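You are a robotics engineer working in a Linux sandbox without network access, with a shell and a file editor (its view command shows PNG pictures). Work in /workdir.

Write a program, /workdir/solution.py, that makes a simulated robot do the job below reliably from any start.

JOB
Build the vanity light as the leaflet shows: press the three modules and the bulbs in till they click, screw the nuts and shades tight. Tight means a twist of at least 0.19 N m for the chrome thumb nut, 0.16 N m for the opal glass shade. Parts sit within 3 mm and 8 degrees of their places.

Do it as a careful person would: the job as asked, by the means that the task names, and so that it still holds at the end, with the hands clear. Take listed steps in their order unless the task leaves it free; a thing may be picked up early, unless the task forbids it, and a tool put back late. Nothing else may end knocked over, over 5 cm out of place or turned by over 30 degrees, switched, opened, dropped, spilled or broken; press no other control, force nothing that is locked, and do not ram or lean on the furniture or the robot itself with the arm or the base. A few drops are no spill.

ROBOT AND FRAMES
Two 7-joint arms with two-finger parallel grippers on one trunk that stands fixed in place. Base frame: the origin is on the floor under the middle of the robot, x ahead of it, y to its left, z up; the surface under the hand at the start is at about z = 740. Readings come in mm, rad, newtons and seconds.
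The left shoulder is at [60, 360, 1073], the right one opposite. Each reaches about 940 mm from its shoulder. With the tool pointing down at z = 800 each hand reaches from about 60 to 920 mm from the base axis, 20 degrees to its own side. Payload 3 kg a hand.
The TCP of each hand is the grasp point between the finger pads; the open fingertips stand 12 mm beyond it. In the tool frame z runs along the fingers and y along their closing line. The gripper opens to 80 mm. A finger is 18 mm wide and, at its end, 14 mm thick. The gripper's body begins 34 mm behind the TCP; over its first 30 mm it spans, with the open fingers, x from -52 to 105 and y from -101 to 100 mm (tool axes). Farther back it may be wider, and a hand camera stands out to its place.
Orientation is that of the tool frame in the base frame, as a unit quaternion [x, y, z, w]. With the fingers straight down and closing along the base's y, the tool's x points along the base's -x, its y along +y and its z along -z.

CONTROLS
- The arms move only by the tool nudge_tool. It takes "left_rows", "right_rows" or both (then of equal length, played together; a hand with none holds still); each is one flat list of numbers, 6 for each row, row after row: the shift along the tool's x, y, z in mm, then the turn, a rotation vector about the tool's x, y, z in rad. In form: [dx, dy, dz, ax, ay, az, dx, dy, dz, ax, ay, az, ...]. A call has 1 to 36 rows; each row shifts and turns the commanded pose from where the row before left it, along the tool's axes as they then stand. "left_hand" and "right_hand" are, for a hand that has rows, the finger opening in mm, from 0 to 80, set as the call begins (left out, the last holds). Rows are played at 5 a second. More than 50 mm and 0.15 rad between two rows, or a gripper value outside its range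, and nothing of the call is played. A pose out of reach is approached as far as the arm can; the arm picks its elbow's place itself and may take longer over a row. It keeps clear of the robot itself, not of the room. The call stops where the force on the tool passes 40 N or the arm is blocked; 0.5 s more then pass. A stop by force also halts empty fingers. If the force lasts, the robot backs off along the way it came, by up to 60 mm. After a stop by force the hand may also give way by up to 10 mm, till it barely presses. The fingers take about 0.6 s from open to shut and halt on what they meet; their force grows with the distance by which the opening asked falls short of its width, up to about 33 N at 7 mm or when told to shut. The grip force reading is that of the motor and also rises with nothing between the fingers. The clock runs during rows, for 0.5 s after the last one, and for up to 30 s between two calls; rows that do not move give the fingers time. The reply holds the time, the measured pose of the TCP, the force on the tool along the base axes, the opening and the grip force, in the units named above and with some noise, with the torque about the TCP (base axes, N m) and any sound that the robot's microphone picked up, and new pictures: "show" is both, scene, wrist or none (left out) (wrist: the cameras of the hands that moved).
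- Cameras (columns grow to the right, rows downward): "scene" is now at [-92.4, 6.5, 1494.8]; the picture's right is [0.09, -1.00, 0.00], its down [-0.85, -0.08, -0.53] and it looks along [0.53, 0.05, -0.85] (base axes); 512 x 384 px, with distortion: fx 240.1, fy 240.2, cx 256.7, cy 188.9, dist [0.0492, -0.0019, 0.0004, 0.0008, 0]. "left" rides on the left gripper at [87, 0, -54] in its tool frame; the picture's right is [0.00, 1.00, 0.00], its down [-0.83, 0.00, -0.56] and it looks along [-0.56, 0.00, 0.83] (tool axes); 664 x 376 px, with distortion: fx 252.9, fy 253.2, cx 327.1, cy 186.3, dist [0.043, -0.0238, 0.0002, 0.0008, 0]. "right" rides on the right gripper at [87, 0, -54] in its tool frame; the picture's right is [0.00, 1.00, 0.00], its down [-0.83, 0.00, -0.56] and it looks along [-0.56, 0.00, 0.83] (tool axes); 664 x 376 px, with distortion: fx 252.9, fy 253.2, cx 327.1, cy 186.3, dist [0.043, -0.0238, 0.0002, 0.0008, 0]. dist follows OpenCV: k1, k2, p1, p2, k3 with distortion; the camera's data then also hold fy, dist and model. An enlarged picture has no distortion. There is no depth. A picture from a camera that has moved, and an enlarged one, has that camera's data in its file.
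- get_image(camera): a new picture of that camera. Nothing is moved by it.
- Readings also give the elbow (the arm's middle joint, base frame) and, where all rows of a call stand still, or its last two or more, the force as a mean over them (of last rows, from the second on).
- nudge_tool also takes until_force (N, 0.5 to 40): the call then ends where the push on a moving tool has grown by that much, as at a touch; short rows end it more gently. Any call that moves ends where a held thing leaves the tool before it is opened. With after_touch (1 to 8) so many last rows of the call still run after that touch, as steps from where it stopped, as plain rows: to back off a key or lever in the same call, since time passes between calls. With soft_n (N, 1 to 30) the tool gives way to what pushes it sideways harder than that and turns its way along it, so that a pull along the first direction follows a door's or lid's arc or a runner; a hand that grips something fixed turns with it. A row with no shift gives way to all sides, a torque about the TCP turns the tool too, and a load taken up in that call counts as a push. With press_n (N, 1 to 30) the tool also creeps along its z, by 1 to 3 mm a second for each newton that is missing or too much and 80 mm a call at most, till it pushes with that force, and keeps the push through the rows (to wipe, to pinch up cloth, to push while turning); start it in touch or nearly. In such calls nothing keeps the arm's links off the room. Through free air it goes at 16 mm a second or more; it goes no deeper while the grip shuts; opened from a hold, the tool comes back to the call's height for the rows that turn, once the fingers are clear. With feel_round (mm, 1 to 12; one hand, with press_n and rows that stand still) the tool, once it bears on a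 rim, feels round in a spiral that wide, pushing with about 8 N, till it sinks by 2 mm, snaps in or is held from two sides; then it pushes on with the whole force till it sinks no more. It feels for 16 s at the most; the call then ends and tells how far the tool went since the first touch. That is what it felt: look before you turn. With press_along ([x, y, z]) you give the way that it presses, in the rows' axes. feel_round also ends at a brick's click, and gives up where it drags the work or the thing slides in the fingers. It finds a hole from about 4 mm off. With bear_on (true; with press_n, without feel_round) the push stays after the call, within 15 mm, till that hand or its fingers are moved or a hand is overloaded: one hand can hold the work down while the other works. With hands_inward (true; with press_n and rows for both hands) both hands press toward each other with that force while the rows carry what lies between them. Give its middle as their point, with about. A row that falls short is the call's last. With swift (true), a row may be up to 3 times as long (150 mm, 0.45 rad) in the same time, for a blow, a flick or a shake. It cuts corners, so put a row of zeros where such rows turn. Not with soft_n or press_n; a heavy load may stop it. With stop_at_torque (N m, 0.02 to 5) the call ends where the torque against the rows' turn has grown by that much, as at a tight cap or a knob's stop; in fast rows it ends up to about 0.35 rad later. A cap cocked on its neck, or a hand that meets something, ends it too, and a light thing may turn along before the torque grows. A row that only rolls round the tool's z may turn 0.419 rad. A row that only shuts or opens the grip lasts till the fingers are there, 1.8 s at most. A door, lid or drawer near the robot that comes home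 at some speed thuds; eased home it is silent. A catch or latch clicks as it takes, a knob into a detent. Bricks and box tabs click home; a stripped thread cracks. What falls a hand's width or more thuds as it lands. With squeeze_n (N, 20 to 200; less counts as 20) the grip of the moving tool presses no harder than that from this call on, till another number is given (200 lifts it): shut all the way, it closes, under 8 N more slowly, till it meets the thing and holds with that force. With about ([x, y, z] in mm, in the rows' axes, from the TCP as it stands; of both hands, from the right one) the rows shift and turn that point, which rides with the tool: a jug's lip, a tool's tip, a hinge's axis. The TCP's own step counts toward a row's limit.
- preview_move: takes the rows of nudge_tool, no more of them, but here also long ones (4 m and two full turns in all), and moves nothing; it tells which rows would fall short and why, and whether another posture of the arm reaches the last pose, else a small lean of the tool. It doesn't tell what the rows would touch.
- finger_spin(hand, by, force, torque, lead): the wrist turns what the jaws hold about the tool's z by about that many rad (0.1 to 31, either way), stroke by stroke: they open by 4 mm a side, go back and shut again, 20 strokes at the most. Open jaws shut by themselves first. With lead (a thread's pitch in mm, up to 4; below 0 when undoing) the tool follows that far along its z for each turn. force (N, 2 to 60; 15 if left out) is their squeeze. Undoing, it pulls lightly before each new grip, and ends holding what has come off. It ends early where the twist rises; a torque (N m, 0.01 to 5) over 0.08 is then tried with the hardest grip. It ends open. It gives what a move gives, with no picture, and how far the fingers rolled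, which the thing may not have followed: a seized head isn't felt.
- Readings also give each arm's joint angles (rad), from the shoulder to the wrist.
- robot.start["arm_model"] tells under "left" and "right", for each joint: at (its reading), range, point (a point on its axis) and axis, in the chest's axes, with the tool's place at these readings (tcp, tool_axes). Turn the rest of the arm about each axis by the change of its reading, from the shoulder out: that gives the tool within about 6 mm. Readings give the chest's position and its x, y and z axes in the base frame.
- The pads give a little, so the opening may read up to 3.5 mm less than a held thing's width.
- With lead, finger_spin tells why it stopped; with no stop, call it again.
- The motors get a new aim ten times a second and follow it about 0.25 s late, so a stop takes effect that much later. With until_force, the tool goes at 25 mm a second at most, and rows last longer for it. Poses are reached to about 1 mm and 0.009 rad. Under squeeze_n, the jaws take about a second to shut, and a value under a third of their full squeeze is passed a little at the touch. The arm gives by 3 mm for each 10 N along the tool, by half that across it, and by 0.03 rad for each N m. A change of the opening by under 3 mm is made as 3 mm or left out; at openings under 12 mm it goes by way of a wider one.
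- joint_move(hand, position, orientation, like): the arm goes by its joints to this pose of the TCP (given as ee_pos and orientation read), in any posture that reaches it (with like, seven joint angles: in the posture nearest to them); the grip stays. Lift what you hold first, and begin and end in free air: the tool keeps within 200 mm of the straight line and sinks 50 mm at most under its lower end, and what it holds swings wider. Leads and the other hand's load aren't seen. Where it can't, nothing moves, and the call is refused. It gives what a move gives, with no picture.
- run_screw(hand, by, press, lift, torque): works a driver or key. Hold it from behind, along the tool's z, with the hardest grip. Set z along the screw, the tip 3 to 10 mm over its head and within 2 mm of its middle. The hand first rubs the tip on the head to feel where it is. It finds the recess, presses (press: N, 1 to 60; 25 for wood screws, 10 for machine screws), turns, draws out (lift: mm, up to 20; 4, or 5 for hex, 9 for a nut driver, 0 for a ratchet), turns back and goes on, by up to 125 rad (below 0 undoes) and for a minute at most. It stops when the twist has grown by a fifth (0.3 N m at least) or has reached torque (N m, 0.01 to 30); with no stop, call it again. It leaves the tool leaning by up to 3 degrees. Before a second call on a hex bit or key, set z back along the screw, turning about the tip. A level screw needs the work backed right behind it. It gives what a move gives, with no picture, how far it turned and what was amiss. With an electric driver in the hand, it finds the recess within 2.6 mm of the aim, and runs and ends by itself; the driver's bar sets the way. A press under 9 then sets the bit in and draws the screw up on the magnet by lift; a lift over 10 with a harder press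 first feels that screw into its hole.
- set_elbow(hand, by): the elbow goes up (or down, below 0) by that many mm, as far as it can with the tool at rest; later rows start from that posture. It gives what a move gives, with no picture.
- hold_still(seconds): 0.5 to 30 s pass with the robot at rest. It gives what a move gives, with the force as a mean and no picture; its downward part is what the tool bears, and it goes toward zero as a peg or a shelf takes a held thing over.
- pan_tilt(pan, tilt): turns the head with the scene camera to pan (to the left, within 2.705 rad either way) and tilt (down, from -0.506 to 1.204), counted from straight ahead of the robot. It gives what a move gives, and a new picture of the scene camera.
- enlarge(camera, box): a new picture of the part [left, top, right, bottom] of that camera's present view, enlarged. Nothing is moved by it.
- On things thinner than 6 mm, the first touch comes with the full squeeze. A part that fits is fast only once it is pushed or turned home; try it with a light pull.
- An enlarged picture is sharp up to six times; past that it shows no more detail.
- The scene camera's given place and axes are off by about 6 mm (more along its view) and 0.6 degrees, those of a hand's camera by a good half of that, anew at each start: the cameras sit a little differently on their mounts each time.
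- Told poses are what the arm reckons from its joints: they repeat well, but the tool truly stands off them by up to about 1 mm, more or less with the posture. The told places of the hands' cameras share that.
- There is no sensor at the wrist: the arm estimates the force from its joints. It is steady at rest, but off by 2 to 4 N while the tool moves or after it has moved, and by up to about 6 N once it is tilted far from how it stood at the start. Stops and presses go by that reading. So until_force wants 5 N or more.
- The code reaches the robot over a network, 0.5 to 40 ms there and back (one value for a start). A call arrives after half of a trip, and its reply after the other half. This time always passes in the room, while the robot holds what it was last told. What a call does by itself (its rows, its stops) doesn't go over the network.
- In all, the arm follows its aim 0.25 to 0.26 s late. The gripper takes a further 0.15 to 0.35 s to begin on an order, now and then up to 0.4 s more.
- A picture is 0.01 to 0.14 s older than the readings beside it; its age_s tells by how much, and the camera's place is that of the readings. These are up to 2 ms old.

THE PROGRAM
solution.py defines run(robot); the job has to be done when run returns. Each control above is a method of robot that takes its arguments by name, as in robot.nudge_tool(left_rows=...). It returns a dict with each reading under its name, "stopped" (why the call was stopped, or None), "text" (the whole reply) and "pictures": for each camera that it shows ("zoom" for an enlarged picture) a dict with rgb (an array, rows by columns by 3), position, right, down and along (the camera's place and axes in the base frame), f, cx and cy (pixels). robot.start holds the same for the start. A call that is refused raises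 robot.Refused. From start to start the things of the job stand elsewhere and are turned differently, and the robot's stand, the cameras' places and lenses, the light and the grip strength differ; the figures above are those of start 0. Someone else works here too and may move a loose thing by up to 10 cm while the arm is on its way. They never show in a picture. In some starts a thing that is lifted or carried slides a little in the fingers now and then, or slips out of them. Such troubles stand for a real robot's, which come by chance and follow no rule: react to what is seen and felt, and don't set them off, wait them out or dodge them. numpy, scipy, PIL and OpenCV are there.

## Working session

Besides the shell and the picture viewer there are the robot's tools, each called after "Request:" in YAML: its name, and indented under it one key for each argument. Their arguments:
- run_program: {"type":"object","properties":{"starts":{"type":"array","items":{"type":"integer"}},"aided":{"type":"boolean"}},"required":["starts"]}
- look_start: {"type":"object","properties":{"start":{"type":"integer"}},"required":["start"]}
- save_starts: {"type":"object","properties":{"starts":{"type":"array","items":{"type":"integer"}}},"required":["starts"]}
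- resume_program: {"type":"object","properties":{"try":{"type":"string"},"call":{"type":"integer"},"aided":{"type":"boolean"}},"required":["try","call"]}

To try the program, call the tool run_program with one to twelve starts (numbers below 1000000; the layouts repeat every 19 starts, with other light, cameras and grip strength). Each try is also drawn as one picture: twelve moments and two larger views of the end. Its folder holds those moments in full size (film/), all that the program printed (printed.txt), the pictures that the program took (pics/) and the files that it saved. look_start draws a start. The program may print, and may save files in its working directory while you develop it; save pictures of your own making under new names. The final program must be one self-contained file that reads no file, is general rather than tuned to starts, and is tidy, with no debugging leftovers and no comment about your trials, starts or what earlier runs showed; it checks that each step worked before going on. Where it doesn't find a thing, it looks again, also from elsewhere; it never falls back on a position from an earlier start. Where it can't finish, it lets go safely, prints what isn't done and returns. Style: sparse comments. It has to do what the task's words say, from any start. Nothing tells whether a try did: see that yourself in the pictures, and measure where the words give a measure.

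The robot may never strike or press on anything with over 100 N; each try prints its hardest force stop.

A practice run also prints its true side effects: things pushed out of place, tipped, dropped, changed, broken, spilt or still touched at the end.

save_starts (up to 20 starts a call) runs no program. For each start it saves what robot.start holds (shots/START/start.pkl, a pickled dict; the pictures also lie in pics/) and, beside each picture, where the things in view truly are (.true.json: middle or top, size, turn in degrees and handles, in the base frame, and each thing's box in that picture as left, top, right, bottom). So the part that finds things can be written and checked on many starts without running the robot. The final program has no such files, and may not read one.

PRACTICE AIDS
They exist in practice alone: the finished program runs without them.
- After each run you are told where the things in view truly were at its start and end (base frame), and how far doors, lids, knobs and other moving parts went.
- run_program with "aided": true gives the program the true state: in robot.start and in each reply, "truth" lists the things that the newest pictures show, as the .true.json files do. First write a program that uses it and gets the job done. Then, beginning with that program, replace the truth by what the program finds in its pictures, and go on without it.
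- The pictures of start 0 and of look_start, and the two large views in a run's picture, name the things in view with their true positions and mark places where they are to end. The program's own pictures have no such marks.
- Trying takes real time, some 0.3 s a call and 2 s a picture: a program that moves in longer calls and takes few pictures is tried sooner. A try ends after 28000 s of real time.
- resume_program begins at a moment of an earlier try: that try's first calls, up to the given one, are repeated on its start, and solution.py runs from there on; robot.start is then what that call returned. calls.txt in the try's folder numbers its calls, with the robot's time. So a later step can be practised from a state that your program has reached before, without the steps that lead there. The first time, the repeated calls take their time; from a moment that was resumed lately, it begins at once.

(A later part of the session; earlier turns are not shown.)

```bash
cd /workdir/dev; cat p5_job.py; cat wrap.py; cat build.py
```

```text
# ---------------------------------------------------------------- the job

RING_TOP = COVER_TOP + 8
NUT_TWIST = 0.3
SHADE_TWIST = 0.3


class Job(Cell):
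    def __init__(self, robot):
        super().__init__(robot)
        self.open_sockets = list(SOCKETS)

    def arms_for(self, along, z):
        point = self.bench.lamp.point(along, z)
        return [arm for arm in self.arms if arm.ease(Pose(point, bearing(point - arm.shoulder))) > 10]

    def line_up(self, arm, along, z, turns, first_contact):
        """Lowers the held part onto its seat till it touches. Returns the pose in which it would sit home."""
        lamp = self.bench.lamp
        seats = [way for turned in turns
                 for way in arm.ways(Pose(lamp.point(along, z), lamp.yaw + turned).by_point(arm.load.offset))]
        seats.sort(key=lambda seat: abs(seat.yaw - arm.pose.yaw) - 3 * min(arm.ease(seat), 40))
        above = TABLE + self.bench.lamp_height + 14 - (z + arm.load.thing.form.size[0 if arm.load.thing.kind == "bulb" else 2] / -2)
        seat = self.travel(arm, [seat.raised(above) for seat in seats]).raised(-above)
        for height, step in ((first_contact + 10, 5), (first_contact + 6, 2), (first_contact + 3, 2), (-4, 2)):
            if arm.creep(seat.raised(height), step):
                break
        return seat

    @staticmethod
    def shortfall(arm, seat):
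        return arm.actual.pos[2] - seat.pos[2]

    def feel_into(self, arm, seat, slack):
        """Makes sure that the held part has entered its seat to within slack of home."""
        for radius in (3, 5):
            if self.shortfall(arm, seat) > slack:
                arm.feel(radius, 10)
        return self.shortfall(arm, seat) <= slack

    def click_in(self, arm, seat, slack):
        arm.sounds.clear()
        self.feel_into(arm, seat, slack)
        if not (arm.clicked or arm.press()):
            arm.feel(4, 10)
            if not (arm.clicked or arm.press()):
                raise Trouble(f"the {arm.load.thing.kind} did not click")
        self.let_go(arm)

    def probe(self, arm, point, opening):
        """The height at which the fingertips meet something when they come down on a point."""
        pose = Pose(point + UP * FINGERTIP, arm.pose.yaw)
        arm.go(pose.at(max(arm.pose.pos[2], pose.pos[2] + 36)), opening=opening, rest=3)
        arm.creep(pose.raised(6)) or arm.creep(pose.raised(-10), 2)
        height = arm.actual.pos[2] - FINGERTIP
        arm.go(arm.pose.raised(36), step=15)
        return height

    def screw_tight(self, arm, seat, lead, turns, torque):
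        kind = arm.load.thing.kind
        if not self.feel_into(arm, seat, lead * turns + 3):
            raise Trouble(f"the {kind} did not find its thread")
        rolled, tight = 0.0, False
        while not tight and rolled < 2 * math.pi * (turns + 2):
            angle, tight = arm.spin(min(25.0, 2 * math.pi * (turns + 2.5) - rolled), lead, torque)
            rolled += max(angle, 1.0)
        arm.go(arm.pose.raised(30), step=15)
        if not tight:
            raise Trouble(f"the {kind} did not come tight")

    def fit_module(self, kind):
        along, z = MODULE_PLACES[kind], TABLE + 8 + MODULES[kind][2] / 2
        arm = self.fetch(kind, partial(self.grips, arms=self.arms_for(along, z + 14), turns=(0, 180)))
        self.measure_lamp(arm, along, self.open_sockets)
        self.click_in(arm, self.line_up(arm, along, z, (0, 180), 5), 2.8)

    def fit_cover(self):
        arm = self.fetch("cover", partial(self.grips, arms=self.arms_for(0, COVER_TOP), turns=(0, 180)),
                         partial(self.measure_lamp, along=0, sockets=self.open_sockets))
        seat = self.line_up(arm, 0, COVER_TOP - 15, (0, 180), 22)
        if not self.feel_into(arm, seat, 6):
            raise Trouble("the cover did not go over the sockets")
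        arm.press(10)
        self.let_go(arm)
        self.bench.covered = True

    def fit_nut(self, along):
        z = COVER_TOP + 8
        arm = self.fetch("nut", partial(self.grips, arms=self.arms_for(along, z + 6), turns=ANY_TURN))
        self.measure_lamp(arm, along, self.open_sockets)
        self.screw_tight(arm, self.line_up(arm, along, z, (-90,  90), 15), 1.0, 6, NUT_TWIST)
        if abs(self.probe(arm, self.bench.lamp.point(along, z + 8), 0) - z - 8) > 2.5:
            raise Trouble("the nut does not sit on the cover")

    def fit_ring(self, along):
        arm = self.fetch("ring", partial(self.grips, arms=self.arms_for(along, RING_TOP), turns=ANY_TURN))
        self.measure_lamp(arm, along, self.open_sockets)
        self.line_up(arm, along, RING_TOP - 4, (-90, 90), 22)
        self.let_go(arm, 14)
        if abs(self.probe(arm, self.bench.lamp.point(along, RING_TOP), 33) - RING_TOP) > 3:
            raise Trouble("the ring does not lie on the cover")

    def hand_over(self, giver):
        """Passes a bulb to the other hand, which takes it by its tip. Returns that arm."""
        taker, load, relief = self.other(giver), giver.load, self.bench.relief()
        hand = hand_points(40)
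        lamp = self.bench.lamp
        poses = [Pose(at_height(lamp.pos - (back, 0.5 * lamp.pos[1], 0), z), -90 * giver.side, 45)
                 for z in (850, 880, 920) for back in (150, 190, 230)]
        poses = [p for p in poses if all(
            arm.ease(q) > 30 and relief.clearance(q.world(hand), 24) > 10
            for arm, q in ((giver, p), (taker, replace(p, yaw=-p.yaw))))]
        meeting = self.travel(giver, [replace(p, tilt=-35) for p in poses])
        view = giver.snap(giver.actual.world(load.offset + (8, 0, 0)), 4.5, show_load=True)
        offset, pitch, roll, match = measure_bulb(view, giver.actual, load)
        giver.go(replace(meeting, tilt=45))
        pos, axes = giver.sensed()
        middle, axes = pos + axes @ offset, axes @ turn([0, pitch, 0]) @ turn([roll, 0, 0])
        along, yaw = axes[:, 0], -meeting.yaw
        grip = Pose(middle - along * max(19, offset[0] + 25), yaw,
                    math.degrees(math.atan2(along @ heading(yaw), -along[2])))
        self.travel(taker, [grip.by_point((0, 0, 90))], 34, alone=False)
        if any(taker.creep(grip.by_point((0, 0, back))) for back in (30, 8, 0)):
            taker.go(grip.by_point((0, 0, 90)))
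            raise Trouble("the hands met")
        pos, tool = taker.sensed()
        taker.grip(0)
        if abs(taker.gap - 15) > 2.5:
            taker.grip(34)
            taker.go(grip.by_point((0, 0, 90)))
            raise Trouble("the second hand missed the bulb")
        taker.load = Load(load.thing, (middle - pos) @ tool * (1, 0, 1), tool.T @ axes, taker.gap)
        giver.load = None
        giver.grip(34)
        giver.go(giver.pose.by_point((0, 0, 110)), step=25)
        return taker

    def fit_bulb(self, along):
        z = SOCKET_TOP + 19
        givers = [self.other(arm) for arm in self.arms_for(along, z + 19)]
        arm = self.hand_over(self.fetch("bulb", partial(self.grips, arms=givers, turns=(180,), ahead=-8)))
        self.measure_lamp(arm, along, self.open_sockets)
        tab = bearing(arm.load.axes[:, 2] * (-1, 1, 1))
        self.click_in(arm, self.line_up(arm, along, z, (-tab, 180 - tab), 9), 4)
        self.bench.lamp_height = z + 27 - TABLE

    def fit_shade(self, along):
        z = RING_TOP + 42
        arm = self.fetch("shade", partial(self.grips, arms=self.arms_for(along, z + 33), turns=ANY_TURN))
        self.measure_lamp(arm, along, self.open_sockets)
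        self.screw_tight(arm, self.line_up(arm, along, z, (-90, 90), 14), 2.0, 3, SHADE_TWIST)
        self.bench.lamp_height = z + 43 - TABLE
        if abs(self.probe(arm, self.bench.lamp.point(along, z + 42.5), 40) - z - 42.5) > 2.5:
            raise Trouble("the shade does not sit on its ring")
        self.open_sockets.remove(along)

    def steps(self):
        steps = [(kind, partial(self.fit_module, kind)) for kind in MODULES] + [("cover", self.fit_cover)]
        for kind, fit_one, places in (("nut", self.fit_nut, STUDS), ("ring", self.fit_ring, SOCKETS),
                                      ("bulb", self.fit_bulb, SOCKETS), ("shade", self.fit_shade, SOCKETS)):
            steps += [(kind, partial(fit_one, along)) for along in places]
        return steps

    def attempt(self, step, tries=4):
        for _ in range(tries):
            try:
                self.recover()
                step()
                return True
            except Trouble as trouble:
                print(f"{trouble}; trying again")
        return False

    def build(self):
        steps = self.steps()
        while steps and self.attempt(steps[0][1]):
            self.bench.wanted[steps.pop(0)[0]] -= 1
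        self.attempt(lambda: [self.park(arm) for arm in self.arms])
        print("not fitted: " + ", ".join(kind for kind, _ in steps) if steps else "the vanity light is built")


def run(robot):
    Job(robot).build()


# ======== development wrapper
import pickle, time, traceback, os
np.set_printoptions(precision=1, suppress=True, linewidth=200)
NAME={'base':'base','cover':'cover','ring':'ring','module':'dimmer','carrier':'fuse','block':'terminal','nut':'nut','bulb':'bulb','shade':'shade'}
class G: n=0; t=0; truth=[]; views=[]; f=None; job=None; tag=[]
def log(*a):
    print(f"[{G.n} t{G.t:.0f}]",*a,file=G.f); G.f.flush()
def true(kind,p,far=1e9):
    c=[t for t in G.truth if NAME.get(t['name'].split()[-1])==kind and math.dist(t['centre'],p)<far]
    return min(c,key=lambda t:math.dist(t['centre'],p)) if c else None
class Proxy:
    def __init__(s,r): s._r=r; s.start=r.start; s.Refused=r.Refused
    def __getattr__(s,name):
        def call(**k):
            G.n+=1
            try: r=getattr(s._r,name)(**k)
            except s._r.Refused as e:
                log('  . REFUSED',name,str(e)[:200]); raise
            if 'truth' in r and name=='enlarge': G.truth=r['truth']['things'] if isinstance(r['truth'],dict) else r['truth']
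            if name=='preview_move':
                if 'every row is in reach' not in r['text']: log('  . preview',r['text'][:160].replace('\n',' '))
            elif name=='enlarge': G.pic=r['pictures']['zoom']
            elif 't' in r:
                G.t=r['t']; h=k.get('hand') or ('left' if 'left_rows' in k else 'right')
                o={a:b for a,b in k.items() if not a.endswith('rows') and a!='hand'}
                x={a:b for a,b in r.items() if not a.startswith(('left_','right_','chest','head','stops so','left joints','right joints','stopped in')) and a not in('t','text','pictures','stopped','truth')}
                log('  .',h[0],name[:6],r[h+'_ee_pos'],'F',r[h+'_force'],'g',r[h+'_finger_gap'],r[h+'_grip_force'],o or '',(r['stopped'] or '')[-70:],x or '')
            return r
        return call
def hook(cls,name,after=None,before=None):
    f=getattr(cls,name)
    def g(*a,**k):
        if before: before(*a,**k)
        G.tag.append(name)
        try: r=f(*a,**k)
        finally: G.tag.pop()
        if after: after(r,*a,**k)
        return r
    setattr(cls,name,g)
def d_thing(t):
    if t is None: return 'NONE'
    s=f"{t.kind} {t.form.rest}{'' if t.face_up else ' DOWN'} {t.pos} yaw {t.yaw:.1f} sc {t.score:.2f}"; u=true(t.kind,t.pos,60)
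    return s+(f" err {t.pos-u['centre']} {wrap(t.yaw-u['yaw'],180) if t.form.period else 0:.1f}" if u else '')
def d_pose(p): return f"{p.pos} y{p.yaw:.0f} t{p.tilt:.0f}"
def a_snap(v,arm,point,zoom,show_load=False):
    l=arm.load
    G.views.append(dict(n=G.n,pic={k:x for k,x in G.pic.items() if k!='rgb'},mount=arm.mount.copy(),green=arm.green,pose=arm.sensed(),gap=arm.gap,tag=list(G.tag),point=np.array(point),truth=G.truth,hand=arm.name,
        load=l and (l.thing.kind,l.thing.form.rest,l.offset,l.axes),lamp=G.job.bench.lamp and (G.job.bench.lamp.pos,G.job.bench.lamp.yaw),jpg=cv2.imencode('.png',G.pic['rgb'])[1] if 0 else None))
    if l:
        pos,axes=arm.sensed(); u=true(l.thing.kind,pos+axes@l.offset,40)
        if u: log('  inhand',l.thing.kind,'err',l.offset-(u['centre']-pos)@axes,'tilt',u['tilt'],'yaw',round(wrap(u['yaw']-arm.actual.yaw,180),1))
hook(Arm,'snap',a_snap)
hook(Cell,'sight',lambda r,s,arm,*a:log('sight',arm.name,d_thing(r)))
hook(Cell,'choose',lambda p,s,*a:log('plan',p.arm.name,d_pose(p.grip),'open',p.opening,'room',p.room,'ease',round(p.arm.ease(p.grip)),'->',p.place and d_pose(p.place)))
hook(Cell,'pick',lambda r,s,t,p:log('picked',t.kind,'gap',p.arm.gap,'offset',p.arm.load.offset))
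def a_lamp(r,s,*a,**k):
    l=s.bench.lamp; u=true('base',l.pos); log('lamp',l.pos[:2],round(l.yaw,2),'true',u and (u['centre'],u['yaw']))
hook(Cell,'measure_lamp',a_lamp); hook(Cell,'calibrate',lambda r,s,arm:log('mount',arm.name,arm.mount,s.bench.lamp.pos,s.bench.lamp.yaw))
hook(Cell,'survey',lambda r,s:log('survey','; '.join(f"{t.kind[:3]}{t.pos[:2].astype(int)}{t.score:.2f}" for t in s.bench.things)))
hook(Job,'line_up',lambda seat,s,arm,*a:log('touch',arm.name,arm.load.thing.kind,'off',arm.actual.pos-seat.pos,'dyaw',round(arm.actual.yaw-seat.yaw,2),'yaw',round(seat.yaw)))
hook(Arm,'feel',lambda r,arm,*a:log('feel',arm.reply.get(f'the {arm.name} tool went since the first touch'),arm.reply['stopped'],arm.sounds))
hook(Arm,'press',lambda r,arm,*a:log('press',r,arm.actual.pos,arm.sounds))
hook(Arm,'spin',lambda r,arm,*a:log('spin',r,arm.actual.pos,arm.reply['stopped'],arm.reply.get('heard')))
hook(Job,'probe',lambda r,s,arm,p,o:log('probe',round(r-p[2],1)))
for nm in ('hand_over','read_label','put_down','recover','overview'): hook(Job if nm=='hand_over' else Cell,nm)
def wrapf(name):
    f=globals()[name]
    def g(*a,**k):
        r=f(*a,**k); log(name,*(np.round(x,2) for x in (r if isinstance(r,tuple) else (r,)))); return r
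    globals()[name]=g
wrapf('print_on'); wrapf('measure_bulb')
_attempt=Job.attempt
def attempt(s,step,*a,**k):
    nm=f"{getattr(getattr(step,'func',step),'__name__','')}{getattr(step,'args','')}"
    log('=====',nm,'cpu',round(time.process_time()))
    robots=[a_.robot for a_ in s.arms]
    for a_ in s.arms: a_.robot=None
    try: pickle.dump(s.__dict__ if 0 else dump(s),open(f'state_{G.n}.pkl','wb'))
    except Exception as e: log('nopickle',e)
    for a_,r in zip(s.arms,robots): a_.robot=r
    return _attempt(s,step,*a,**k)
def th2(t): return t and (t.kind,FORMS[t.kind].index(t.form),t.pos,t.yaw,t.score,t.face_up)
def th3(x): return x and Thing(FORMS[x[0]][x[1]],*x[2:])
def dump(s):
    import zlib
    b=dict(s.bench.__dict__); b['lamp']=th2(b['lamp']); b['things']=[th2(t) for t in b['things']]
    return zlib.compress(pickle.dumps(dict(bench=b,arms=[{k:getattr(a,k) for k in('mount','calibrated','green','lens','frame')} for a in s.arms],job={k:v for k,v in s.__dict__.items() if k not in('arms','bench','steps')})))
Job.attempt=attempt
_print=print
def print(*a,**k):
    if 'file' not in k and G.f: log('PRINT',*a)
    _print(*a,**k)
def run(robot):
    G.f=open('log.txt','w'); p=Proxy(robot)
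    try:
        if RESUME:
            import zlib,base64
            st=pickle.loads(zlib.decompress(base64.b64decode(RESUME)))
            p.start=dict(robot.start); p.start['pictures']={h:dict(a['lens'],rgb=np.zeros((*a['frame'][::-1],3))) for h,a in zip(('left','right'),st['arms'])}
            if 'left_ee_pos' not in p.start: p.start.update({k:v for k,v in robot.hold_still(seconds=0.5).items() if k!='pictures'})
        job=G.job=Job(p)
        if RESUME:
            job.bench.__dict__.update(st['bench']); job.bench.lamp=th3(job.bench.lamp); job.bench.things=[th3(t) for t in job.bench.things]; job.__dict__.update(st['job'])
            for a,d in zip(job.arms,st['arms']): a.__dict__.update(d)
        steps=job.steps(); left=dict(job.bench.wanted); keep=[]
        for k,f in reversed(steps):
            if left[k]>0: keep.insert(0,(k,f)); left[k]-=1
        job.steps=lambda:[(k,f) for k,f in keep if not ONLY or k in ONLY]
        if 'EXTRA' in globals(): EXTRA(job)
        job.build()
    except Exception:
        log(traceback.format_exc()[-900:]); _print(traceback.format_exc()[-200:])
    finally:
        log('END cpu',round(time.process_time())); pickle.dump(G.views,open('views.pkl','wb'))
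#!/usr/bin/env python3
"""build.py final | dev [only=a,b] [resume=path] [extra=file]"""
import sys,pickle,base64,os
os.chdir('/workdir/dev')
src=''.join(open(f).read() for f in ('p0_head.py','p1_vision.py','p2_motion.py','p3_bench.py','p4_cell.py','p5_job.py'))
if sys.argv[1]=='dev':
    o=dict(a.split('=') for a in sys.argv[2:])
    src+=open('wrap.py').read()+f"\nONLY={o.get('only','').split(',') if 'only' in o else None}\n"
    src+="RESUME=%r\n"%(base64.b64encode(pickle.load(open(o['resume'],'rb'))).decode() if 'resume' in o else None)
    if 'extra' in o: src+=open(o['extra']).read()
open('/workdir/solution.py','w').write(src); compile(src,'s','exec'); print(len(src.splitlines()),'lines')
```

```bash
cd /workdir/dev; cat p1_vision.py
```

```text
# ---------------------------------------------------------------- shapes

def block(xs, ys, zs):
    return np.array([(x, y, z) for x in xs for y in ys for z in zs], float)


def solid(xs, ys, zs, pitch=14.0):
    return block(*(np.linspace(a, b, math.ceil(abs(b - a) / pitch) + 1) for a, b in (xs, ys, zs)))


def box(length, width, height):
    return block((-length / 2, length / 2), (-width / 2, width / 2), (-height / 2, height / 2))


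def lathe(*profile, axis=2):
    """Points on a body of revolution, from (place along the axis, radius) pairs."""
    a = np.linspace(0, 2 * np.pi, 36, endpoint=False)
    rings = [np.c_[r * np.cos(a), r * np.sin(a), np.full(a.size, h)] for h, r in profile]
    return np.roll(np.vstack(rings), axis - 2, axis=1)


@dataclass(frozen=True, eq=False)
class Form:
    """One way in which a part rests on the table, with its x along its length."""
    kind: str
    rest: str
    size: tuple
    colour: str
    pieces: tuple
    period: float = 180.0
    lift: float = 0.0

    @cached_property
    def body(self):
        if self.period:
            return solid(*((-s / 2, s / 2) for s in self.size))
        return lathe(*((z, self.size[0] / 2) for z in (-self.size[2] / 2, self.size[2] / 2)))


MODULES = {"dimmer": (44, 30, 20), "fuse": (34, 16, 20), "terminal": (30, 24, 18)}
MODULE_PLACES = {"dimmer": 42.0, "fuse": -42.0, "terminal": -108.0}
STUDS = (-75.0, 75.0)
SOCKETS = (-150.0, 0.0, 150.0)
SOCKET_TOP = TABLE + 57
COVER_TOP = TABLE + 36

BULB = (lathe((-27.2, 2.5), (-24.3, 6.9), (-22, 7.85), (7, 7.85), axis=0),
        lathe((6.6, 8.45), (18.3, 8.45), axis=0),
        block((18, 27.2), (-2.3, 2.3), (-6.6, 6.6)))
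GLASS = ((-42.5, 27), (31, 27), (37.5, 24.3))
COLLAR = ((37, 19.5), (42.5, 19.5))
RING = lathe((-4, 22), (4, 22))


def lid(length, width, height):
    return box(length, width, height)[1::2]


def module_forms(kind, colour, shape):
    length, width, height = MODULES[kind]
    sizes = {"flat": (length, width, height), "side": (length, height, width),
             "end": (width, height, length)}
    return [Form(kind, rest, size, colour, (shape(*size),)) for rest, size in sizes.items()]


FORMS = {
    "base": [Form("base", "flat", (440, 70, 6), "white", (box(440, 70, 6),))],
    "cover": [Form("cover", "flat", (420, 56, 30), "grey", (lid(420, 56, 30),))],
    "shade": [Form("shade", "side", (85, 54, 54), "pale", (lathe(*GLASS, axis=0), lathe(*COLLAR, axis=0)), 360),
              Form("shade", "flat", (54, 54, 85), "pale",
                   (lathe(*[(-h, r) for h, r in GLASS]),), 0)],
    "bulb": [Form("bulb", "side", (54, 16.6, 16.6), "bulb", BULB, 360)],
    "ring": [Form("ring", "flat", (44, 44, 8), "black", (RING,), 0, lift) for lift in (9, 0)],
    "terminal": module_forms("terminal", "blue", box),
    "fuse": module_forms("fuse", "red", box),
    "dimmer": module_forms("dimmer", "grey", lid),
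    "nut": [Form("nut", "flat", (26, 26, 16), "grey", (lathe((5, 11), (7, 8)),), 0)],
}
COUNTS = {"shade": 3, "bulb": 3, "ring": 3, "nut": 2}


@dataclass(eq=False)
class Thing:
    form: Form
    pos: np.ndarray
    yaw: float
    score: float = 0.0
    face_up: bool = True
    failures: int = 0

    @property
    def kind(self):
        return self.form.kind

    @property
    def top(self):
        return self.pos[2] + self.form.size[2] / 2

    def body(self, margin=0.0):
        grown = 1 + 2 * margin / np.array(self.form.size)
        return self.form.body * grown @ turn([0, 0, self.yaw]).T + self.pos

    def point(self, along, z):
        return at_height(self.pos + along * heading(self.yaw), z)

    def covers(self, point, margin=0.0):
        local = np.abs((np.asarray(point) - self.pos) @ turn([0, 0, self.yaw]))
        return bool(np.all(local[:2] < np.array(self.form.size[:2]) / 2 + margin))


# ---------------------------------------------------------------- pictures

CELL = 2.0
CORNER = np.array([100.0, -800.0])
GRID = (500, 800)


def cell_of(points):
    return (np.asarray(points)[..., :2] - CORNER) / CELL


def cell_place(i, j, z):
    return np.array([CORNER[0] + i * CELL, CORNER[1] + j * CELL, z])


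def sample(image, pixels):
    uv = np.asarray(pixels, np.float32).reshape(-1, pixels.shape[-2], 2)
    return cv2.remap(image, uv, None, cv2.INTER_LINEAR).reshape(pixels.shape[:-1])


def hull(pixels):
    return cv2.convexHull(np.asarray(pixels, np.float32))


class View:
    """A picture with its camera, and its colours taken relative to the green table."""

    def __init__(self, picture, mount, green=None):
        u, _, vt = np.linalg.svd(np.c_[picture["right"], picture["down"], picture["along"]])
        self.told = np.array(picture["position"], float), u @ vt
        self.f = float(picture["f"])
        self.centre = np.array([picture["cx"], picture["cy"]], float)
        self.remount(mount)
        rgb = cv2.GaussianBlur(picture["rgb"].astype(np.float32), (0, 0), 0.7)
        r, g, b = np.moveaxis(np.log(rgb + 4), 2, 0)
        tones = np.dstack([r - g, b - g, g])
        if green is None:
            table = (tones[..., 0] < -0.15) & (tones[..., 1] < -0.05) & (tones[..., 1] > -0.5)
        else:
            table = np.abs(tones[..., :2] - green[:2]).max(2) < 0.09
        self.green = np.median(tones[table], 0) if table.mean() > 0.05 or green is None else green
        self.red, self.blue, self.light = np.moveaxis(tones - self.green, 2, 0)
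        self.valid = np.zeros(g.shape, np.float32)
        self.valid[2:-2, 2:-2] = 1
        self.maps = {}

    def remount(self, mount):
        position, axes = self.told
        self.eye = position + axes @ mount[:3]
        self.axes = axes @ turn(mount[3:])

    def pixel(self, points):
        d = (points - self.eye) @ self.axes
        return d[..., :2] / np.maximum(d[..., 2:], 1) * self.f + self.centre

    def ground(self, pixels, z):
        xy = (np.asarray(pixels, float) - self.centre) / self.f
        rays = xy @ self.axes[:, :2].T + self.axes[:, 2]
        return self.eye + rays * (z - self.eye[2]) / np.minimum(rays[..., 2:], -0.05)

    def scale(self, point):
        return self.f / max((point - self.eye) @ self.axes[:, 2], 1)

    def fill(self, image, points, value):
        polygon = hull(np.clip(self.pixel(points), -5000, 5000))
        cv2.fillConvexPoly(image, polygon.round().astype(np.int32), value)

    def hide(self, points):
        self.fill(self.valid, points, 0)

    def map(self, name):
        """How well each pixel fits a colour, from 0 to 1."""
        if name not in self.maps:
            self.maps[name] = self.paint(name).astype(np.float32)
        return self.maps[name]

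    def paint(self, name):
        r, b, light = self.red, self.blue, self.light
        if name == "table":
            return ramp(np.hypot(r, b), 0.24, 0.08)
        if name == "grey":
            return ramp(r, 0.08, 0.27) * ramp(r, 0.62, 0.48) * ramp(b, -0.15, -0.03) * ramp(b, 0.45, 0.32)
        if name == "white":
            return self.map("grey") * ramp(light, -0.3, 0.0)
        if name == "bright":
            return self.map("grey") * ramp(light, -0.4, 0.8)
        if name == "pale":
            return ramp(r, 0.05, 0.2) * ramp(r, 0.62, 0.48) * ramp(b, -0.2, -0.08) * ramp(b, 0.45, 0.32)
        if name == "yellow":
            return ramp(b, 0.15, -0.35) * ramp(r, 0.2, 0.3)
        if name == "bulb":
            return (ramp(r, 0.07, 0.25) * ramp(r, 0.8, 0.68) * ramp(b, 0.45, 0.32) * ramp(light, -0.6, -0.3)
                    * (1 - self.map("oak")))
        if name == "black":
            return np.maximum(self.map("grey") * ramp(light, -0.05, -0.35), ramp(light, -0.85, -1.2))
        if name == "oak":
            return ramp(r, 0.42, 0.54) * ramp(r, 1.0, 0.85) * ramp(b, -0.03, -0.13) * ramp(light, 0.55, 0.3)
        if name == "red":
            glare = ramp(r, 0.46, 0.6) * ramp(b, -0.06, 0.02) * ramp(light, -0.3, 0.0)
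            return np.maximum(ramp(r, 0.3, 0.75) * ramp(b + 0.2 * r, 0.0, 0.12) * ramp(light, 0.1, -0.2), glare)
        return np.maximum(ramp(b - r, 0.12, 0.4), ramp(b - 0.3 * r, 0.06, 0.18) * ramp(light, -0.2, 0.1))

    def flat(self, image, z):
        """The image as it falls on the plane at height z, on the map's grid."""
        h, w = image.shape
        pixels = np.float32([(0, 0), (w, 0), (w, h / 2), (0, h / 2)])
        places = self.ground(pixels, z)
        warp = cv2.getPerspectiveTransform(pixels, np.float32(cell_of(places)[:, ::-1]))
        blur = 0.35 * CELL * self.scale(places.mean(0))
        return cv2.warpPerspective(cv2.GaussianBlur(image, (0, 0), blur), warp, GRID[::-1])


def outline(view, pieces, rotation, origin, spacing):
    """Points on the silhouette of a union of convex pieces, with their normals in the picture."""
    pixels = [view.pixel(piece @ rotation.T + origin).astype(np.float32) for piece in pieces]
    orders = [cv2.convexHull(p, returnPoints=False).ravel() for p in pixels]
    points, normals = [], []
    for k, (piece, uv, order) in enumerate(zip(pieces, pixels, orders)):
        a, b = piece[order], piece[np.roll(order, -1)]
        edges = uv[np.roll(order, -1)] - uv[order]
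        lengths = np.linalg.norm(edges, axis=1) + 1e-6
        ends = np.cumsum(lengths)
        steps = np.arange(spacing / 2, ends[-1], max(spacing, ends[-1] / 400))
        e = np.searchsorted(ends, steps)
        share = ((ends[e] - steps) / lengths[e])[:, None]
        on = a[e] * share + b[e] * (1 - share)
        normal = np.c_[edges[e, 1], -edges[e, 0]] / lengths[e, None]
        free = np.ones(len(on), bool)
        for m, other in enumerate(pixels):
            if m != k:
                probes = view.pixel(on @ rotation.T + origin) + normal
                polygon = other[orders[m]]
                free &= [cv2.pointPolygonTest(polygon, (float(u), float(v)), False) < 0 for u, v in probes]
        points.append(on[free])
        normals.append(normal[free])
    return np.vstack(points), np.vstack(normals)


def fit(view, shapes, place, guess, bands, slack=10.0):
    """Moves silhouettes onto the edges of their colours.

    shapes are (colour, pieces) pairs; place(parameters) gives their rotation and origin.
    Returns the parameters and, for each shape, the shares of its edge that fit and that show.
    """
    x = np.array(guess, float)
    prior = np.diag(0.3 / np.broadcast_to(slack, x.shape))
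    for band in bands:
        rotation, origin = place(x)
        rows, misses, shares = [], [], []
        for colour, pieces in shapes:
            scale = view.scale(pieces[0].mean(0) @ rotation.T + origin)
            reach = max(band * scale, 3.0)
            points, normals = outline(view, pieces, rotation, origin, max(2.0, scale))
            uv = view.pixel(points @ rotation.T + origin)
            probes = uv[:, None] + normals[:, None] * np.linspace(-reach, reach, 16)[:, None]
            seen = sample(view.valid, probes).min(1) > 0.5
            profile = sample(view.map(colour), probes)
            inside, outside = profile[:, :8].max(1), profile[:, 8:].min(1)
            contrast = np.clip(inside - outside, 0, 1) * seen
            profile[:, :8] = np.maximum.accumulate(profile[:, 7::-1], 1)[:, ::-1]
            profile[:, 8:] = np.minimum.accumulate(profile[:, 8:], 1)
            level = (profile - outside[:, None]) / np.maximum(inside - outside, 0.05)[:, None]
            miss = (2 * np.clip(level, 0, 1).mean(1) - 1) * reach * 16 / 15 / scale
            weight = contrast ** 2 / np.sqrt(1 + (3 * miss * scale / reach) ** 2)
            slopes = []
            for step in np.eye(x.size) * 0.1:
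                moved, shifted = place(x + step)
                slopes.append(((view.pixel(points @ moved.T + shifted) - uv) * normals).sum(1) / 0.1 / scale)
            rows.append(np.array(slopes).T * weight[:, None])
            misses.append(miss * weight)
            good = contrast * ramp(np.abs(miss) * scale / reach, 0.8, 0.3)
            shares.append((good.sum() / max(seen.sum(), 1), seen.mean()))
        x += np.linalg.lstsq(np.vstack(rows + [prior]),
                             np.concatenate(misses + [prior @ (guess - x)]), rcond=None)[0]
    return x, np.array(shares)


def share_inside(view, colour, pieces, rotation, origin, but=()):
    mask = np.zeros(view.valid.shape, np.uint8)
    for group, value in ((pieces, 1), (but, 0)):
        for piece in group:
            view.fill(mask, piece @ rotation.T + origin, value)
    inside = (mask > 0) & (view.valid > 0)
    return float(view.map(colour)[inside].mean()) if inside.any() else 0.0


def resting(z):
    return lambda x: (turn([0, 0, x[2]]), np.array([x[0], x[1], z]))


def settle(view, form, pos, yaw, bands=(8, 6, 5, 3, 3, 2, 1.5, 1.2)):
    """Fits a form that rests near pos and judges how well the picture bears it out."""
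    z = TABLE + form.lift + form.size[2] / 2
    x, shares = fit(view, [(form.colour, form.pieces)], resting(z), [pos[0], pos[1], yaw], bands, (10, 10, 30))
    rotation, origin = resting(z)(x)
    points, normals = outline(view, form.pieces, rotation, origin, 2.0)
    around = view.pixel(points @ rotation.T + origin) + normals * 5 * view.scale(origin)
    on_table = sample(view.map("table"), around).sum() / max(sample(view.valid, around).sum(), 1)

    def inside(colour, *pieces):
        return share_inside(view, colour, pieces, rotation, origin)

    if form.kind == "base":
        filled = inside("white", block((-215, -180), (-30, 30), (3,)), block((180, 215), (-30, 30), (3,)))
        filled *= ramp(inside("white", block((-170, 170), (-15, 15), (3,))), 0.6, 0.4)
    elif form.kind == "ring":
        filled = ramp(inside("black", *form.pieces), 0.4, 0.6) * ramp(inside("black", lathe((0, 8))), 0.85, 0.6)
        filled *= (inside("oak", lathe((-4, 36))) > 0.03) == (form.lift > 0)
    elif form.kind == "bulb":
        filled = inside("bulb", *form.pieces)
        filled *= ramp(inside("yellow", BULB[0] * (0.8, 0.7, 0.7)) - inside("yellow", BULB[1] * (1, 0.7, 0.7)), 0, 0.15)
    elif form.kind == "shade" and form.rest == "side":
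        glass = form.pieces[0] * (0.96, 0.9, 0.9)
        blotches = share_inside(view, "table", [glass], rotation, origin, [form.pieces[1] * (1, 1.15, 1.15)])
        filled = inside("pale", glass) * (0.5 + 0.5 * ramp(blotches, 0.03, 0.005))
    elif form.kind == "dimmer":
        filled = inside("grey", *form.pieces) * ramp(inside("black", *form.pieces), 0.25, 0.55)
    elif form.kind == "nut":
        filled = inside("grey", *form.pieces) * ramp(inside("black", *form.pieces), 0.8, 0.5)
    else:
        filled = ramp(inside(form.colour, *form.pieces), 0.25, 0.65)
    whole = ramp(shares[0, 1], *((0.3, 0.8) if form.size[0] > 200 else (0.55, 0.95)))
    return Thing(form, origin, wrap(x[2]), float(shares[0, 0] * filled * whole * ramp(on_table, 0.15, 0.4)))


def stencil(form, yaw):
    """The cells that a form fills, and those around it."""
    length, width = np.array(form.size[:2]) * (0.85 if form.kind in ("nut", "bulb") else 1)
    n = int(math.hypot(length, width) / 2 / CELL) + 7
    i, j = np.mgrid[-n:n + 1, -n:n + 1] * CELL
    c, s, _ = heading(yaw)
    u, v = np.abs(i * c + j * s), np.abs(j * c - i * s)
    out = np.maximum(u - length / 2, v - width / 2) if form.period else np.hypot(u, v) - length / 2
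    inner, outer = out < -1, (out > 3) & (out < 11)
    if form.kind in ("base", "ring"):
        hole = (u < 172) & (v < 22) if form.kind == "base" else np.hypot(u, v) < 12
        inner, outer = inner & ~hole, outer | hole
    return [np.float32(m / m.sum()) for m in (inner, outer)]


def detect(view, kind):
    """Things of one kind that the view shows, best first."""
    forms = FORMS[kind]
    first = forms[0]
    z = TABLE + first.lift + first.size[2] * (1 if kind in ("cover", "base", "nut", "dimmer") else 0.5)
    valid = view.flat(view.valid, z)
    colour = view.flat(view.map(first.colour) * view.valid, z)
    if colour.sum() < 20:
        return []
    j0, i0, w, h = cv2.boundingRect(np.uint8(valid > 0.5))
    valid, colour = valid[i0:i0 + h, j0:j0 + w], colour[i0:i0 + h, j0:j0 + w]
    yaws = np.arange(0, 180, 3 if first.size[0] > 200 else 20) if first.period else [0]
    scores = []
    for yaw in yaws:
        (inner, seen), (outer, around) = [
            [cv2.filter2D(image, -1, k, borderType=cv2.BORDER_CONSTANT) for image in (colour, valid)]
            for k in stencil(first, yaw)]
        scores.append(inner / np.maximum(seen, 0.8) - outer / np.maximum(around, 0.3))
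    best, which = np.max(scores, 0), np.argmax(scores, 0)
    found = []
    for _ in range(2 * COUNTS.get(kind, 1) + 2):
        i, j = np.unravel_index(best.argmax(), best.shape)
        if best[i, j] < 0.25:
            break
        cv2.circle(best, (int(j), int(i)), int(max(first.size[0] * 0.6, 22) / CELL), 0, -1)
        pos, yaw = cell_place(i0 + i, j0 + j, z), yaws[which[i, j]]
        tries = [settle(view, form, pos, yaw + extra) for form in forms
                 for extra in ((0,) if not form.period or form.size[0] > 200 else
                               (0, 180) if form.period == 360 else (0, 45, 90, 135))]
        thing = max(tries, key=lambda t: t.score)
        if thing.score > 0.35 and all(span(thing.pos, t.pos) > 12 for t in found):
            found.append(thing)
    return sorted(found, key=lambda t: -t.score)


def find_disc(view, guess, reach=9.0):
    """The white top of the socket near guess, or None."""
    disc = lathe((0, 11.5))
    steps = np.arange(-reach, reach + 0.1, 1.5)
    centres = guess + block(steps, steps, (0,))
    inner, outer = (view.pixel(centres[:, None] + disc * k) for k in (0.85, 1.12))
    white = view.map("bright") * view.valid
    start = centres[np.argmax((sample(white, inner) - sample(white, outer) * 1.0).mean(1))]
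    x, shares = fit(view, [("bright", (disc,))], lambda x: (np.eye(3), at_height(x, guess[2])),
                    start[:2], (2, 1.5, 1, 0.8))
    return at_height(x, guess[2]) if shares[0, 0] > 0.25 and shares[0, 1] > 0.7 else None


def calibrate(views, base):
    """The camera's true seat on the hand and the base's place, from the socket tops in several views."""
    x = np.r_[np.zeros(6), base.pos[:2], base.yaw, 0]

    def socket(x, along):
        return at_height(x[6:8], SOCKET_TOP + x[9]) + along * heading(x[8])

    def misses(x, sights):
        out = [x[:3] / 30, x[3:6] / 3, [x[9] / 3]]
        for view in views:
            view.remount(x[:6])
        for view, along, pixel in sights:
            out.append((view.ground(pixel, SOCKET_TOP + x[9]) - socket(x, along))[:2])
        return np.concatenate(out)

    for reach in (15, 4.5, 3):
        discs = [(view, along, find_disc(view, socket(x, along), reach)) for view in views for along in SOCKETS]
        sights = [(view, along, view.pixel(disc)) for view, along, disc in discs if disc is not None]
        x = least_squares(misses, x, args=(sights,), loss="soft_l1", f_scale=0.3).x
    errors = np.linalg.norm(misses(x, sights)[7:].reshape(-1, 2), axis=1)
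    if (errors < 0.8).sum() < 8:
        raise Trouble("the sockets were not seen well enough to calibrate the camera")
    return x[:6], replace(base, pos=at_height(x[6:8], base.pos[2]), yaw=x[8])


def print_on(view, centre, across, up):
    """How much print stands out on a face."""
    u, v = np.meshgrid(np.linspace(-0.8, 0.8, 60), np.linspace(-0.6, 0.6, 24))
    light = sample(view.light, view.pixel(centre + u[..., None] * across + v[..., None] * up))
    return np.percentile(light, 95) - np.percentile(light, 35)


def measure_bulb(view, pose, load):
    """A held bulb's middle, pitch and roll about the tool's x."""
    def place(x):
        return pose.axes @ turn([0, x[2], 0]) @ turn([x[3], 0, 0]), pose.world(np.array([x[0], x[4], x[1]]))

    fits = [fit(view, [("bulb", BULB)], place, [load.offset[0], load.offset[2], 0, roll, 0],
                (3, 2, 1.5, 1, 0.7, 0.5), (3, 2, 4, 40, 1)) for roll in range(-75, 100, 30)]
    x, shares = max(fits, key=lambda f: f[1][0, 0])
    return np.array([x[0], 0, x[1]]), x[2], wrap(x[3], 180), shares[0, 0]
```

```bash
cd /workdir/dev; cat p3_bench.py; cat see.py; ./build.py dev
```

```text
# ---------------------------------------------------------------- the table

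MARGINS = (2, 4, 6, 10, 16, 24)


def disc_kernel(radius):
    size = 2 * round(radius / CELL) + 1
    return cv2.getStructuringElement(cv2.MORPH_ELLIPSE, (size, size))


def morph(mask, operation, radius):
    return cv2.morphologyEx(np.uint8(mask), operation, disc_kernel(radius)) > 0


def cell_index(points):
    return tuple(np.clip(cell_of(points).round().astype(int), 0, np.array(GRID) - 1).T)


def footprint(points):
    mask = np.zeros(GRID, np.uint8)
    cv2.fillConvexPoly(mask, hull(cell_of(points)[:, ::-1]).round().astype(np.int32), 1)
    return mask > 0


class Relief:
    """The heights of all that stands on the table, grown sideways by several margins."""

    def __init__(self, heights):
        self.heights = heights
        self.grown = {margin: cv2.dilate(heights, disc_kernel(margin)) for margin in MARGINS}

    def clearance(self, points, margin):
        heights = self.grown[margin][cell_index(points)]
        return float(np.min(points[:, 2] - TABLE - heights - (heights > 0) * min(margin / 2, 6)))

    def room(self, points):
        """The widest margin that the points keep."""
        kept = 0
        for margin in MARGINS:
            if self.clearance(points, margin) < 1:
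                break
            kept = margin
        return kept


class Bench:
    """What is known of the table: the lamp, the loose parts, and the heights of everything else."""

    def __init__(self):
        self.lamp, self.covered, self.lamp_height = None, False, SOCKET_TOP - TABLE
        self.things, self.wanted = [], {kind: COUNTS.get(kind, 1) for kind in FORMS if kind != "base"}
        self.top, self.stale = np.zeros(GRID, bool), True
        self.clutter, self.tall = np.zeros(GRID, np.float32), np.zeros(GRID, bool)

    def lamp_blocks(self, margin=0.0):
        if self.lamp is None:
            return []
        crown = (178, 28) if self.lamp_height > 110 else (163, 13)
        sizes = [(220, 35, 6), (210, 28, 36 if self.covered else 12), (*crown, self.lamp_height)]
        return [block((-l - margin, l + margin), (-w - margin, w + margin), (0, h)) @ turn([0, 0, self.lamp.yaw]).T
                + at_height(self.lamp.pos, TABLE) for l, w, h in sizes]

    def relief(self, without=None):
        heights = np.maximum(self.clutter, np.float32(self.tall) * 275)
        for body in self.lamp_blocks() + [t.body() for t in self.things if t is not without]:
            heights = np.maximum(heights, footprint(body) * np.float32(body[:, 2].max() - TABLE))
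        return Relief(heights)

    def read_view(self, view):
        """The cells that a view shows as bare, as oak rack, as taken by something unknown, or hides by known things."""
        unknown = view.valid.copy()
        for body in self.lamp_blocks(4) + [t.body(4) for t in self.things]:
            view.fill(unknown, body, 0)
        images = (view.map("table") * view.valid, view.map("oak") * unknown,
                  (1 - view.map("table")) * unknown, view.valid - unknown)
        return [view.flat(image, TABLE + 2) > 0.6 for image in images]

    @staticmethod
    def levels(oak, taken):
        oak = morph(morph(oak, cv2.MORPH_OPEN, 2), cv2.MORPH_CLOSE, 7)
        unknown = morph(taken & ~morph(oak, cv2.MORPH_DILATE, 4), cv2.MORPH_OPEN, 4)
        return np.float32(np.select([unknown, morph(oak, cv2.MORPH_ERODE, 10), oak], [55, 26, 5.5], 0))

    def chart(self, views):
        """Maps the whole table from views that cover it."""
        bare, oak, taken, _ = np.any([self.read_view(view) for view in views], 0)
        self.top = footprint(np.argwhere(morph(bare, cv2.MORPH_OPEN, 10)) * CELL + CORNER)
        self.clutter = self.levels(oak & ~bare, taken & ~bare) * morph(self.top, cv2.MORPH_ERODE, 8)
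        _, labels = cv2.connectedComponents(np.uint8(self.clutter > 50))
        wide = morph(self.clutter > 50, cv2.MORPH_OPEN, 44)
        self.tall = np.isin(labels, labels[wide]) & morph(wide, cv2.MORPH_DILATE, 100)

    def refresh(self, view, point, radius):
        """Maps the table anew around a point."""
        bare, oak, taken, known = self.read_view(view)
        near = footprint(lathe((0, radius)) + point) & morph(self.top, cv2.MORPH_ERODE, 8)
        near &= ~morph(self.tall, cv2.MORPH_DILATE, 4) & (bare | oak | taken | known)
        self.clutter[near] = self.levels(oak, taken)[near]

    def bears(self, points):
        return bool(self.top[cell_index(points)].all())

    def free_for(self, thing):
        """Whether a sighting can be a loose part: on the table, and not a piece of something known."""
        if not self.top[cell_index(thing.body())].any() or self.tall[cell_index(thing.pos)]:
            return False
        return not any(other.covers(thing.pos, 3) for other in [self.lamp] + self.things)

    def list_things(self, views):
        self.things = []
        for kind, count in self.wanted.items():
            seen = [thing for view in views for thing in detect(view, kind)] if count else []
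            seen.sort(key=lambda thing: -thing.score)
            for thing in seen:
                if len(self.of_kind(kind)) < count and thing.score > 0.45 and self.free_for(thing):
                    self.things.append(thing)

    def of_kind(self, kind):
        return [thing for thing in self.things if thing.kind == kind]

    def forget(self, thing):
        self.things = [other for other in self.things if other is not thing]

    def note(self, view, kind, point, radius):
        """Replaces the parts of a kind around a point by those that the view shows; returns the nearest."""
        stale = [t for t in self.of_kind(kind) if span(t.pos, point) < radius]
        self.things = [t for t in self.things if t not in stale]
        found = []
        for thing in detect(view, kind):
            if thing.score > 0.45 and span(thing.pos, point) < radius and self.free_for(thing):
                thing.failures = sum(t.failures for t in stale if span(t.pos, thing.pos) < 25)
                self.things.append(thing)
                found.append(thing)
        return min(found, key=lambda thing: span(thing.pos, point), default=None)

    def blotches(self):
        """The middles of small things that are seen but not recognised."""
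        _, _, stats, middles = cv2.connectedComponentsWithStats(np.uint8(self.clutter > 50))
        areas = stats[:, cv2.CC_STAT_AREA] * CELL ** 2
        return [cell_place(i, j, TABLE + 10) for (j, i), area in zip(middles, areas) if 150 < area < 9000]

    def free_places(self, relief, thing):
        """Places to put a thing down, the handiest first."""
        space = cv2.distanceTransform(np.uint8(relief.heights == 0), cv2.DIST_L2, 3) * CELL
        edge = cv2.distanceTransform(np.uint8(self.top), cv2.DIST_L2, 3) * CELL
        radius = min(thing.form.size[0] / 2, 45)
        places = []
        for i, j in product(range(0, GRID[0], 15), range(0, GRID[1], 15)):
            if space[i, j] > radius + 18 and edge[i, j] > radius + 40:
                place = cell_place(i, j, TABLE)
                cost = 0.2 * span(place, thing.pos) + 0.1 * span(place, self.lamp.pos)
                places.append((cost - min(space[i, j], 80) - 0.5 * min(edge[i, j], 130), place))
        return [place for _, place in sorted(places, key=lambda entry: entry[0])]
from vis import *
# see.py run n[:kind] ...
V=runviews(sys.argv[1]); ims=[]
for a in sys.argv[2:]:
    n,*k=a.split(':'); n=max(m for m in V if m<=int(n)); v=V[n]; img=rgb(v); w=view(v)
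    for kk in k:
        if kk in FORMS:
            for t in detect(w,kk): draw(img,w,t); print(n,t.kind,t.form.rest,t.pos,round(t.yaw,1),round(t.score,2))
        else: ims.append(255*w.map(kk)*(0.3+0.7*w.valid))
    cv2.putText(img,f"{n} {v['tag'][-1] if v['tag'] else ''}",(5,15),0,0.5,(255,255,0),1); ims.append(img)
sheet(ims,2 if len(ims)<=4 else 3,'/tmp/a.png',1 if len(ims)<=4 else 0.7)
1548 lines
```

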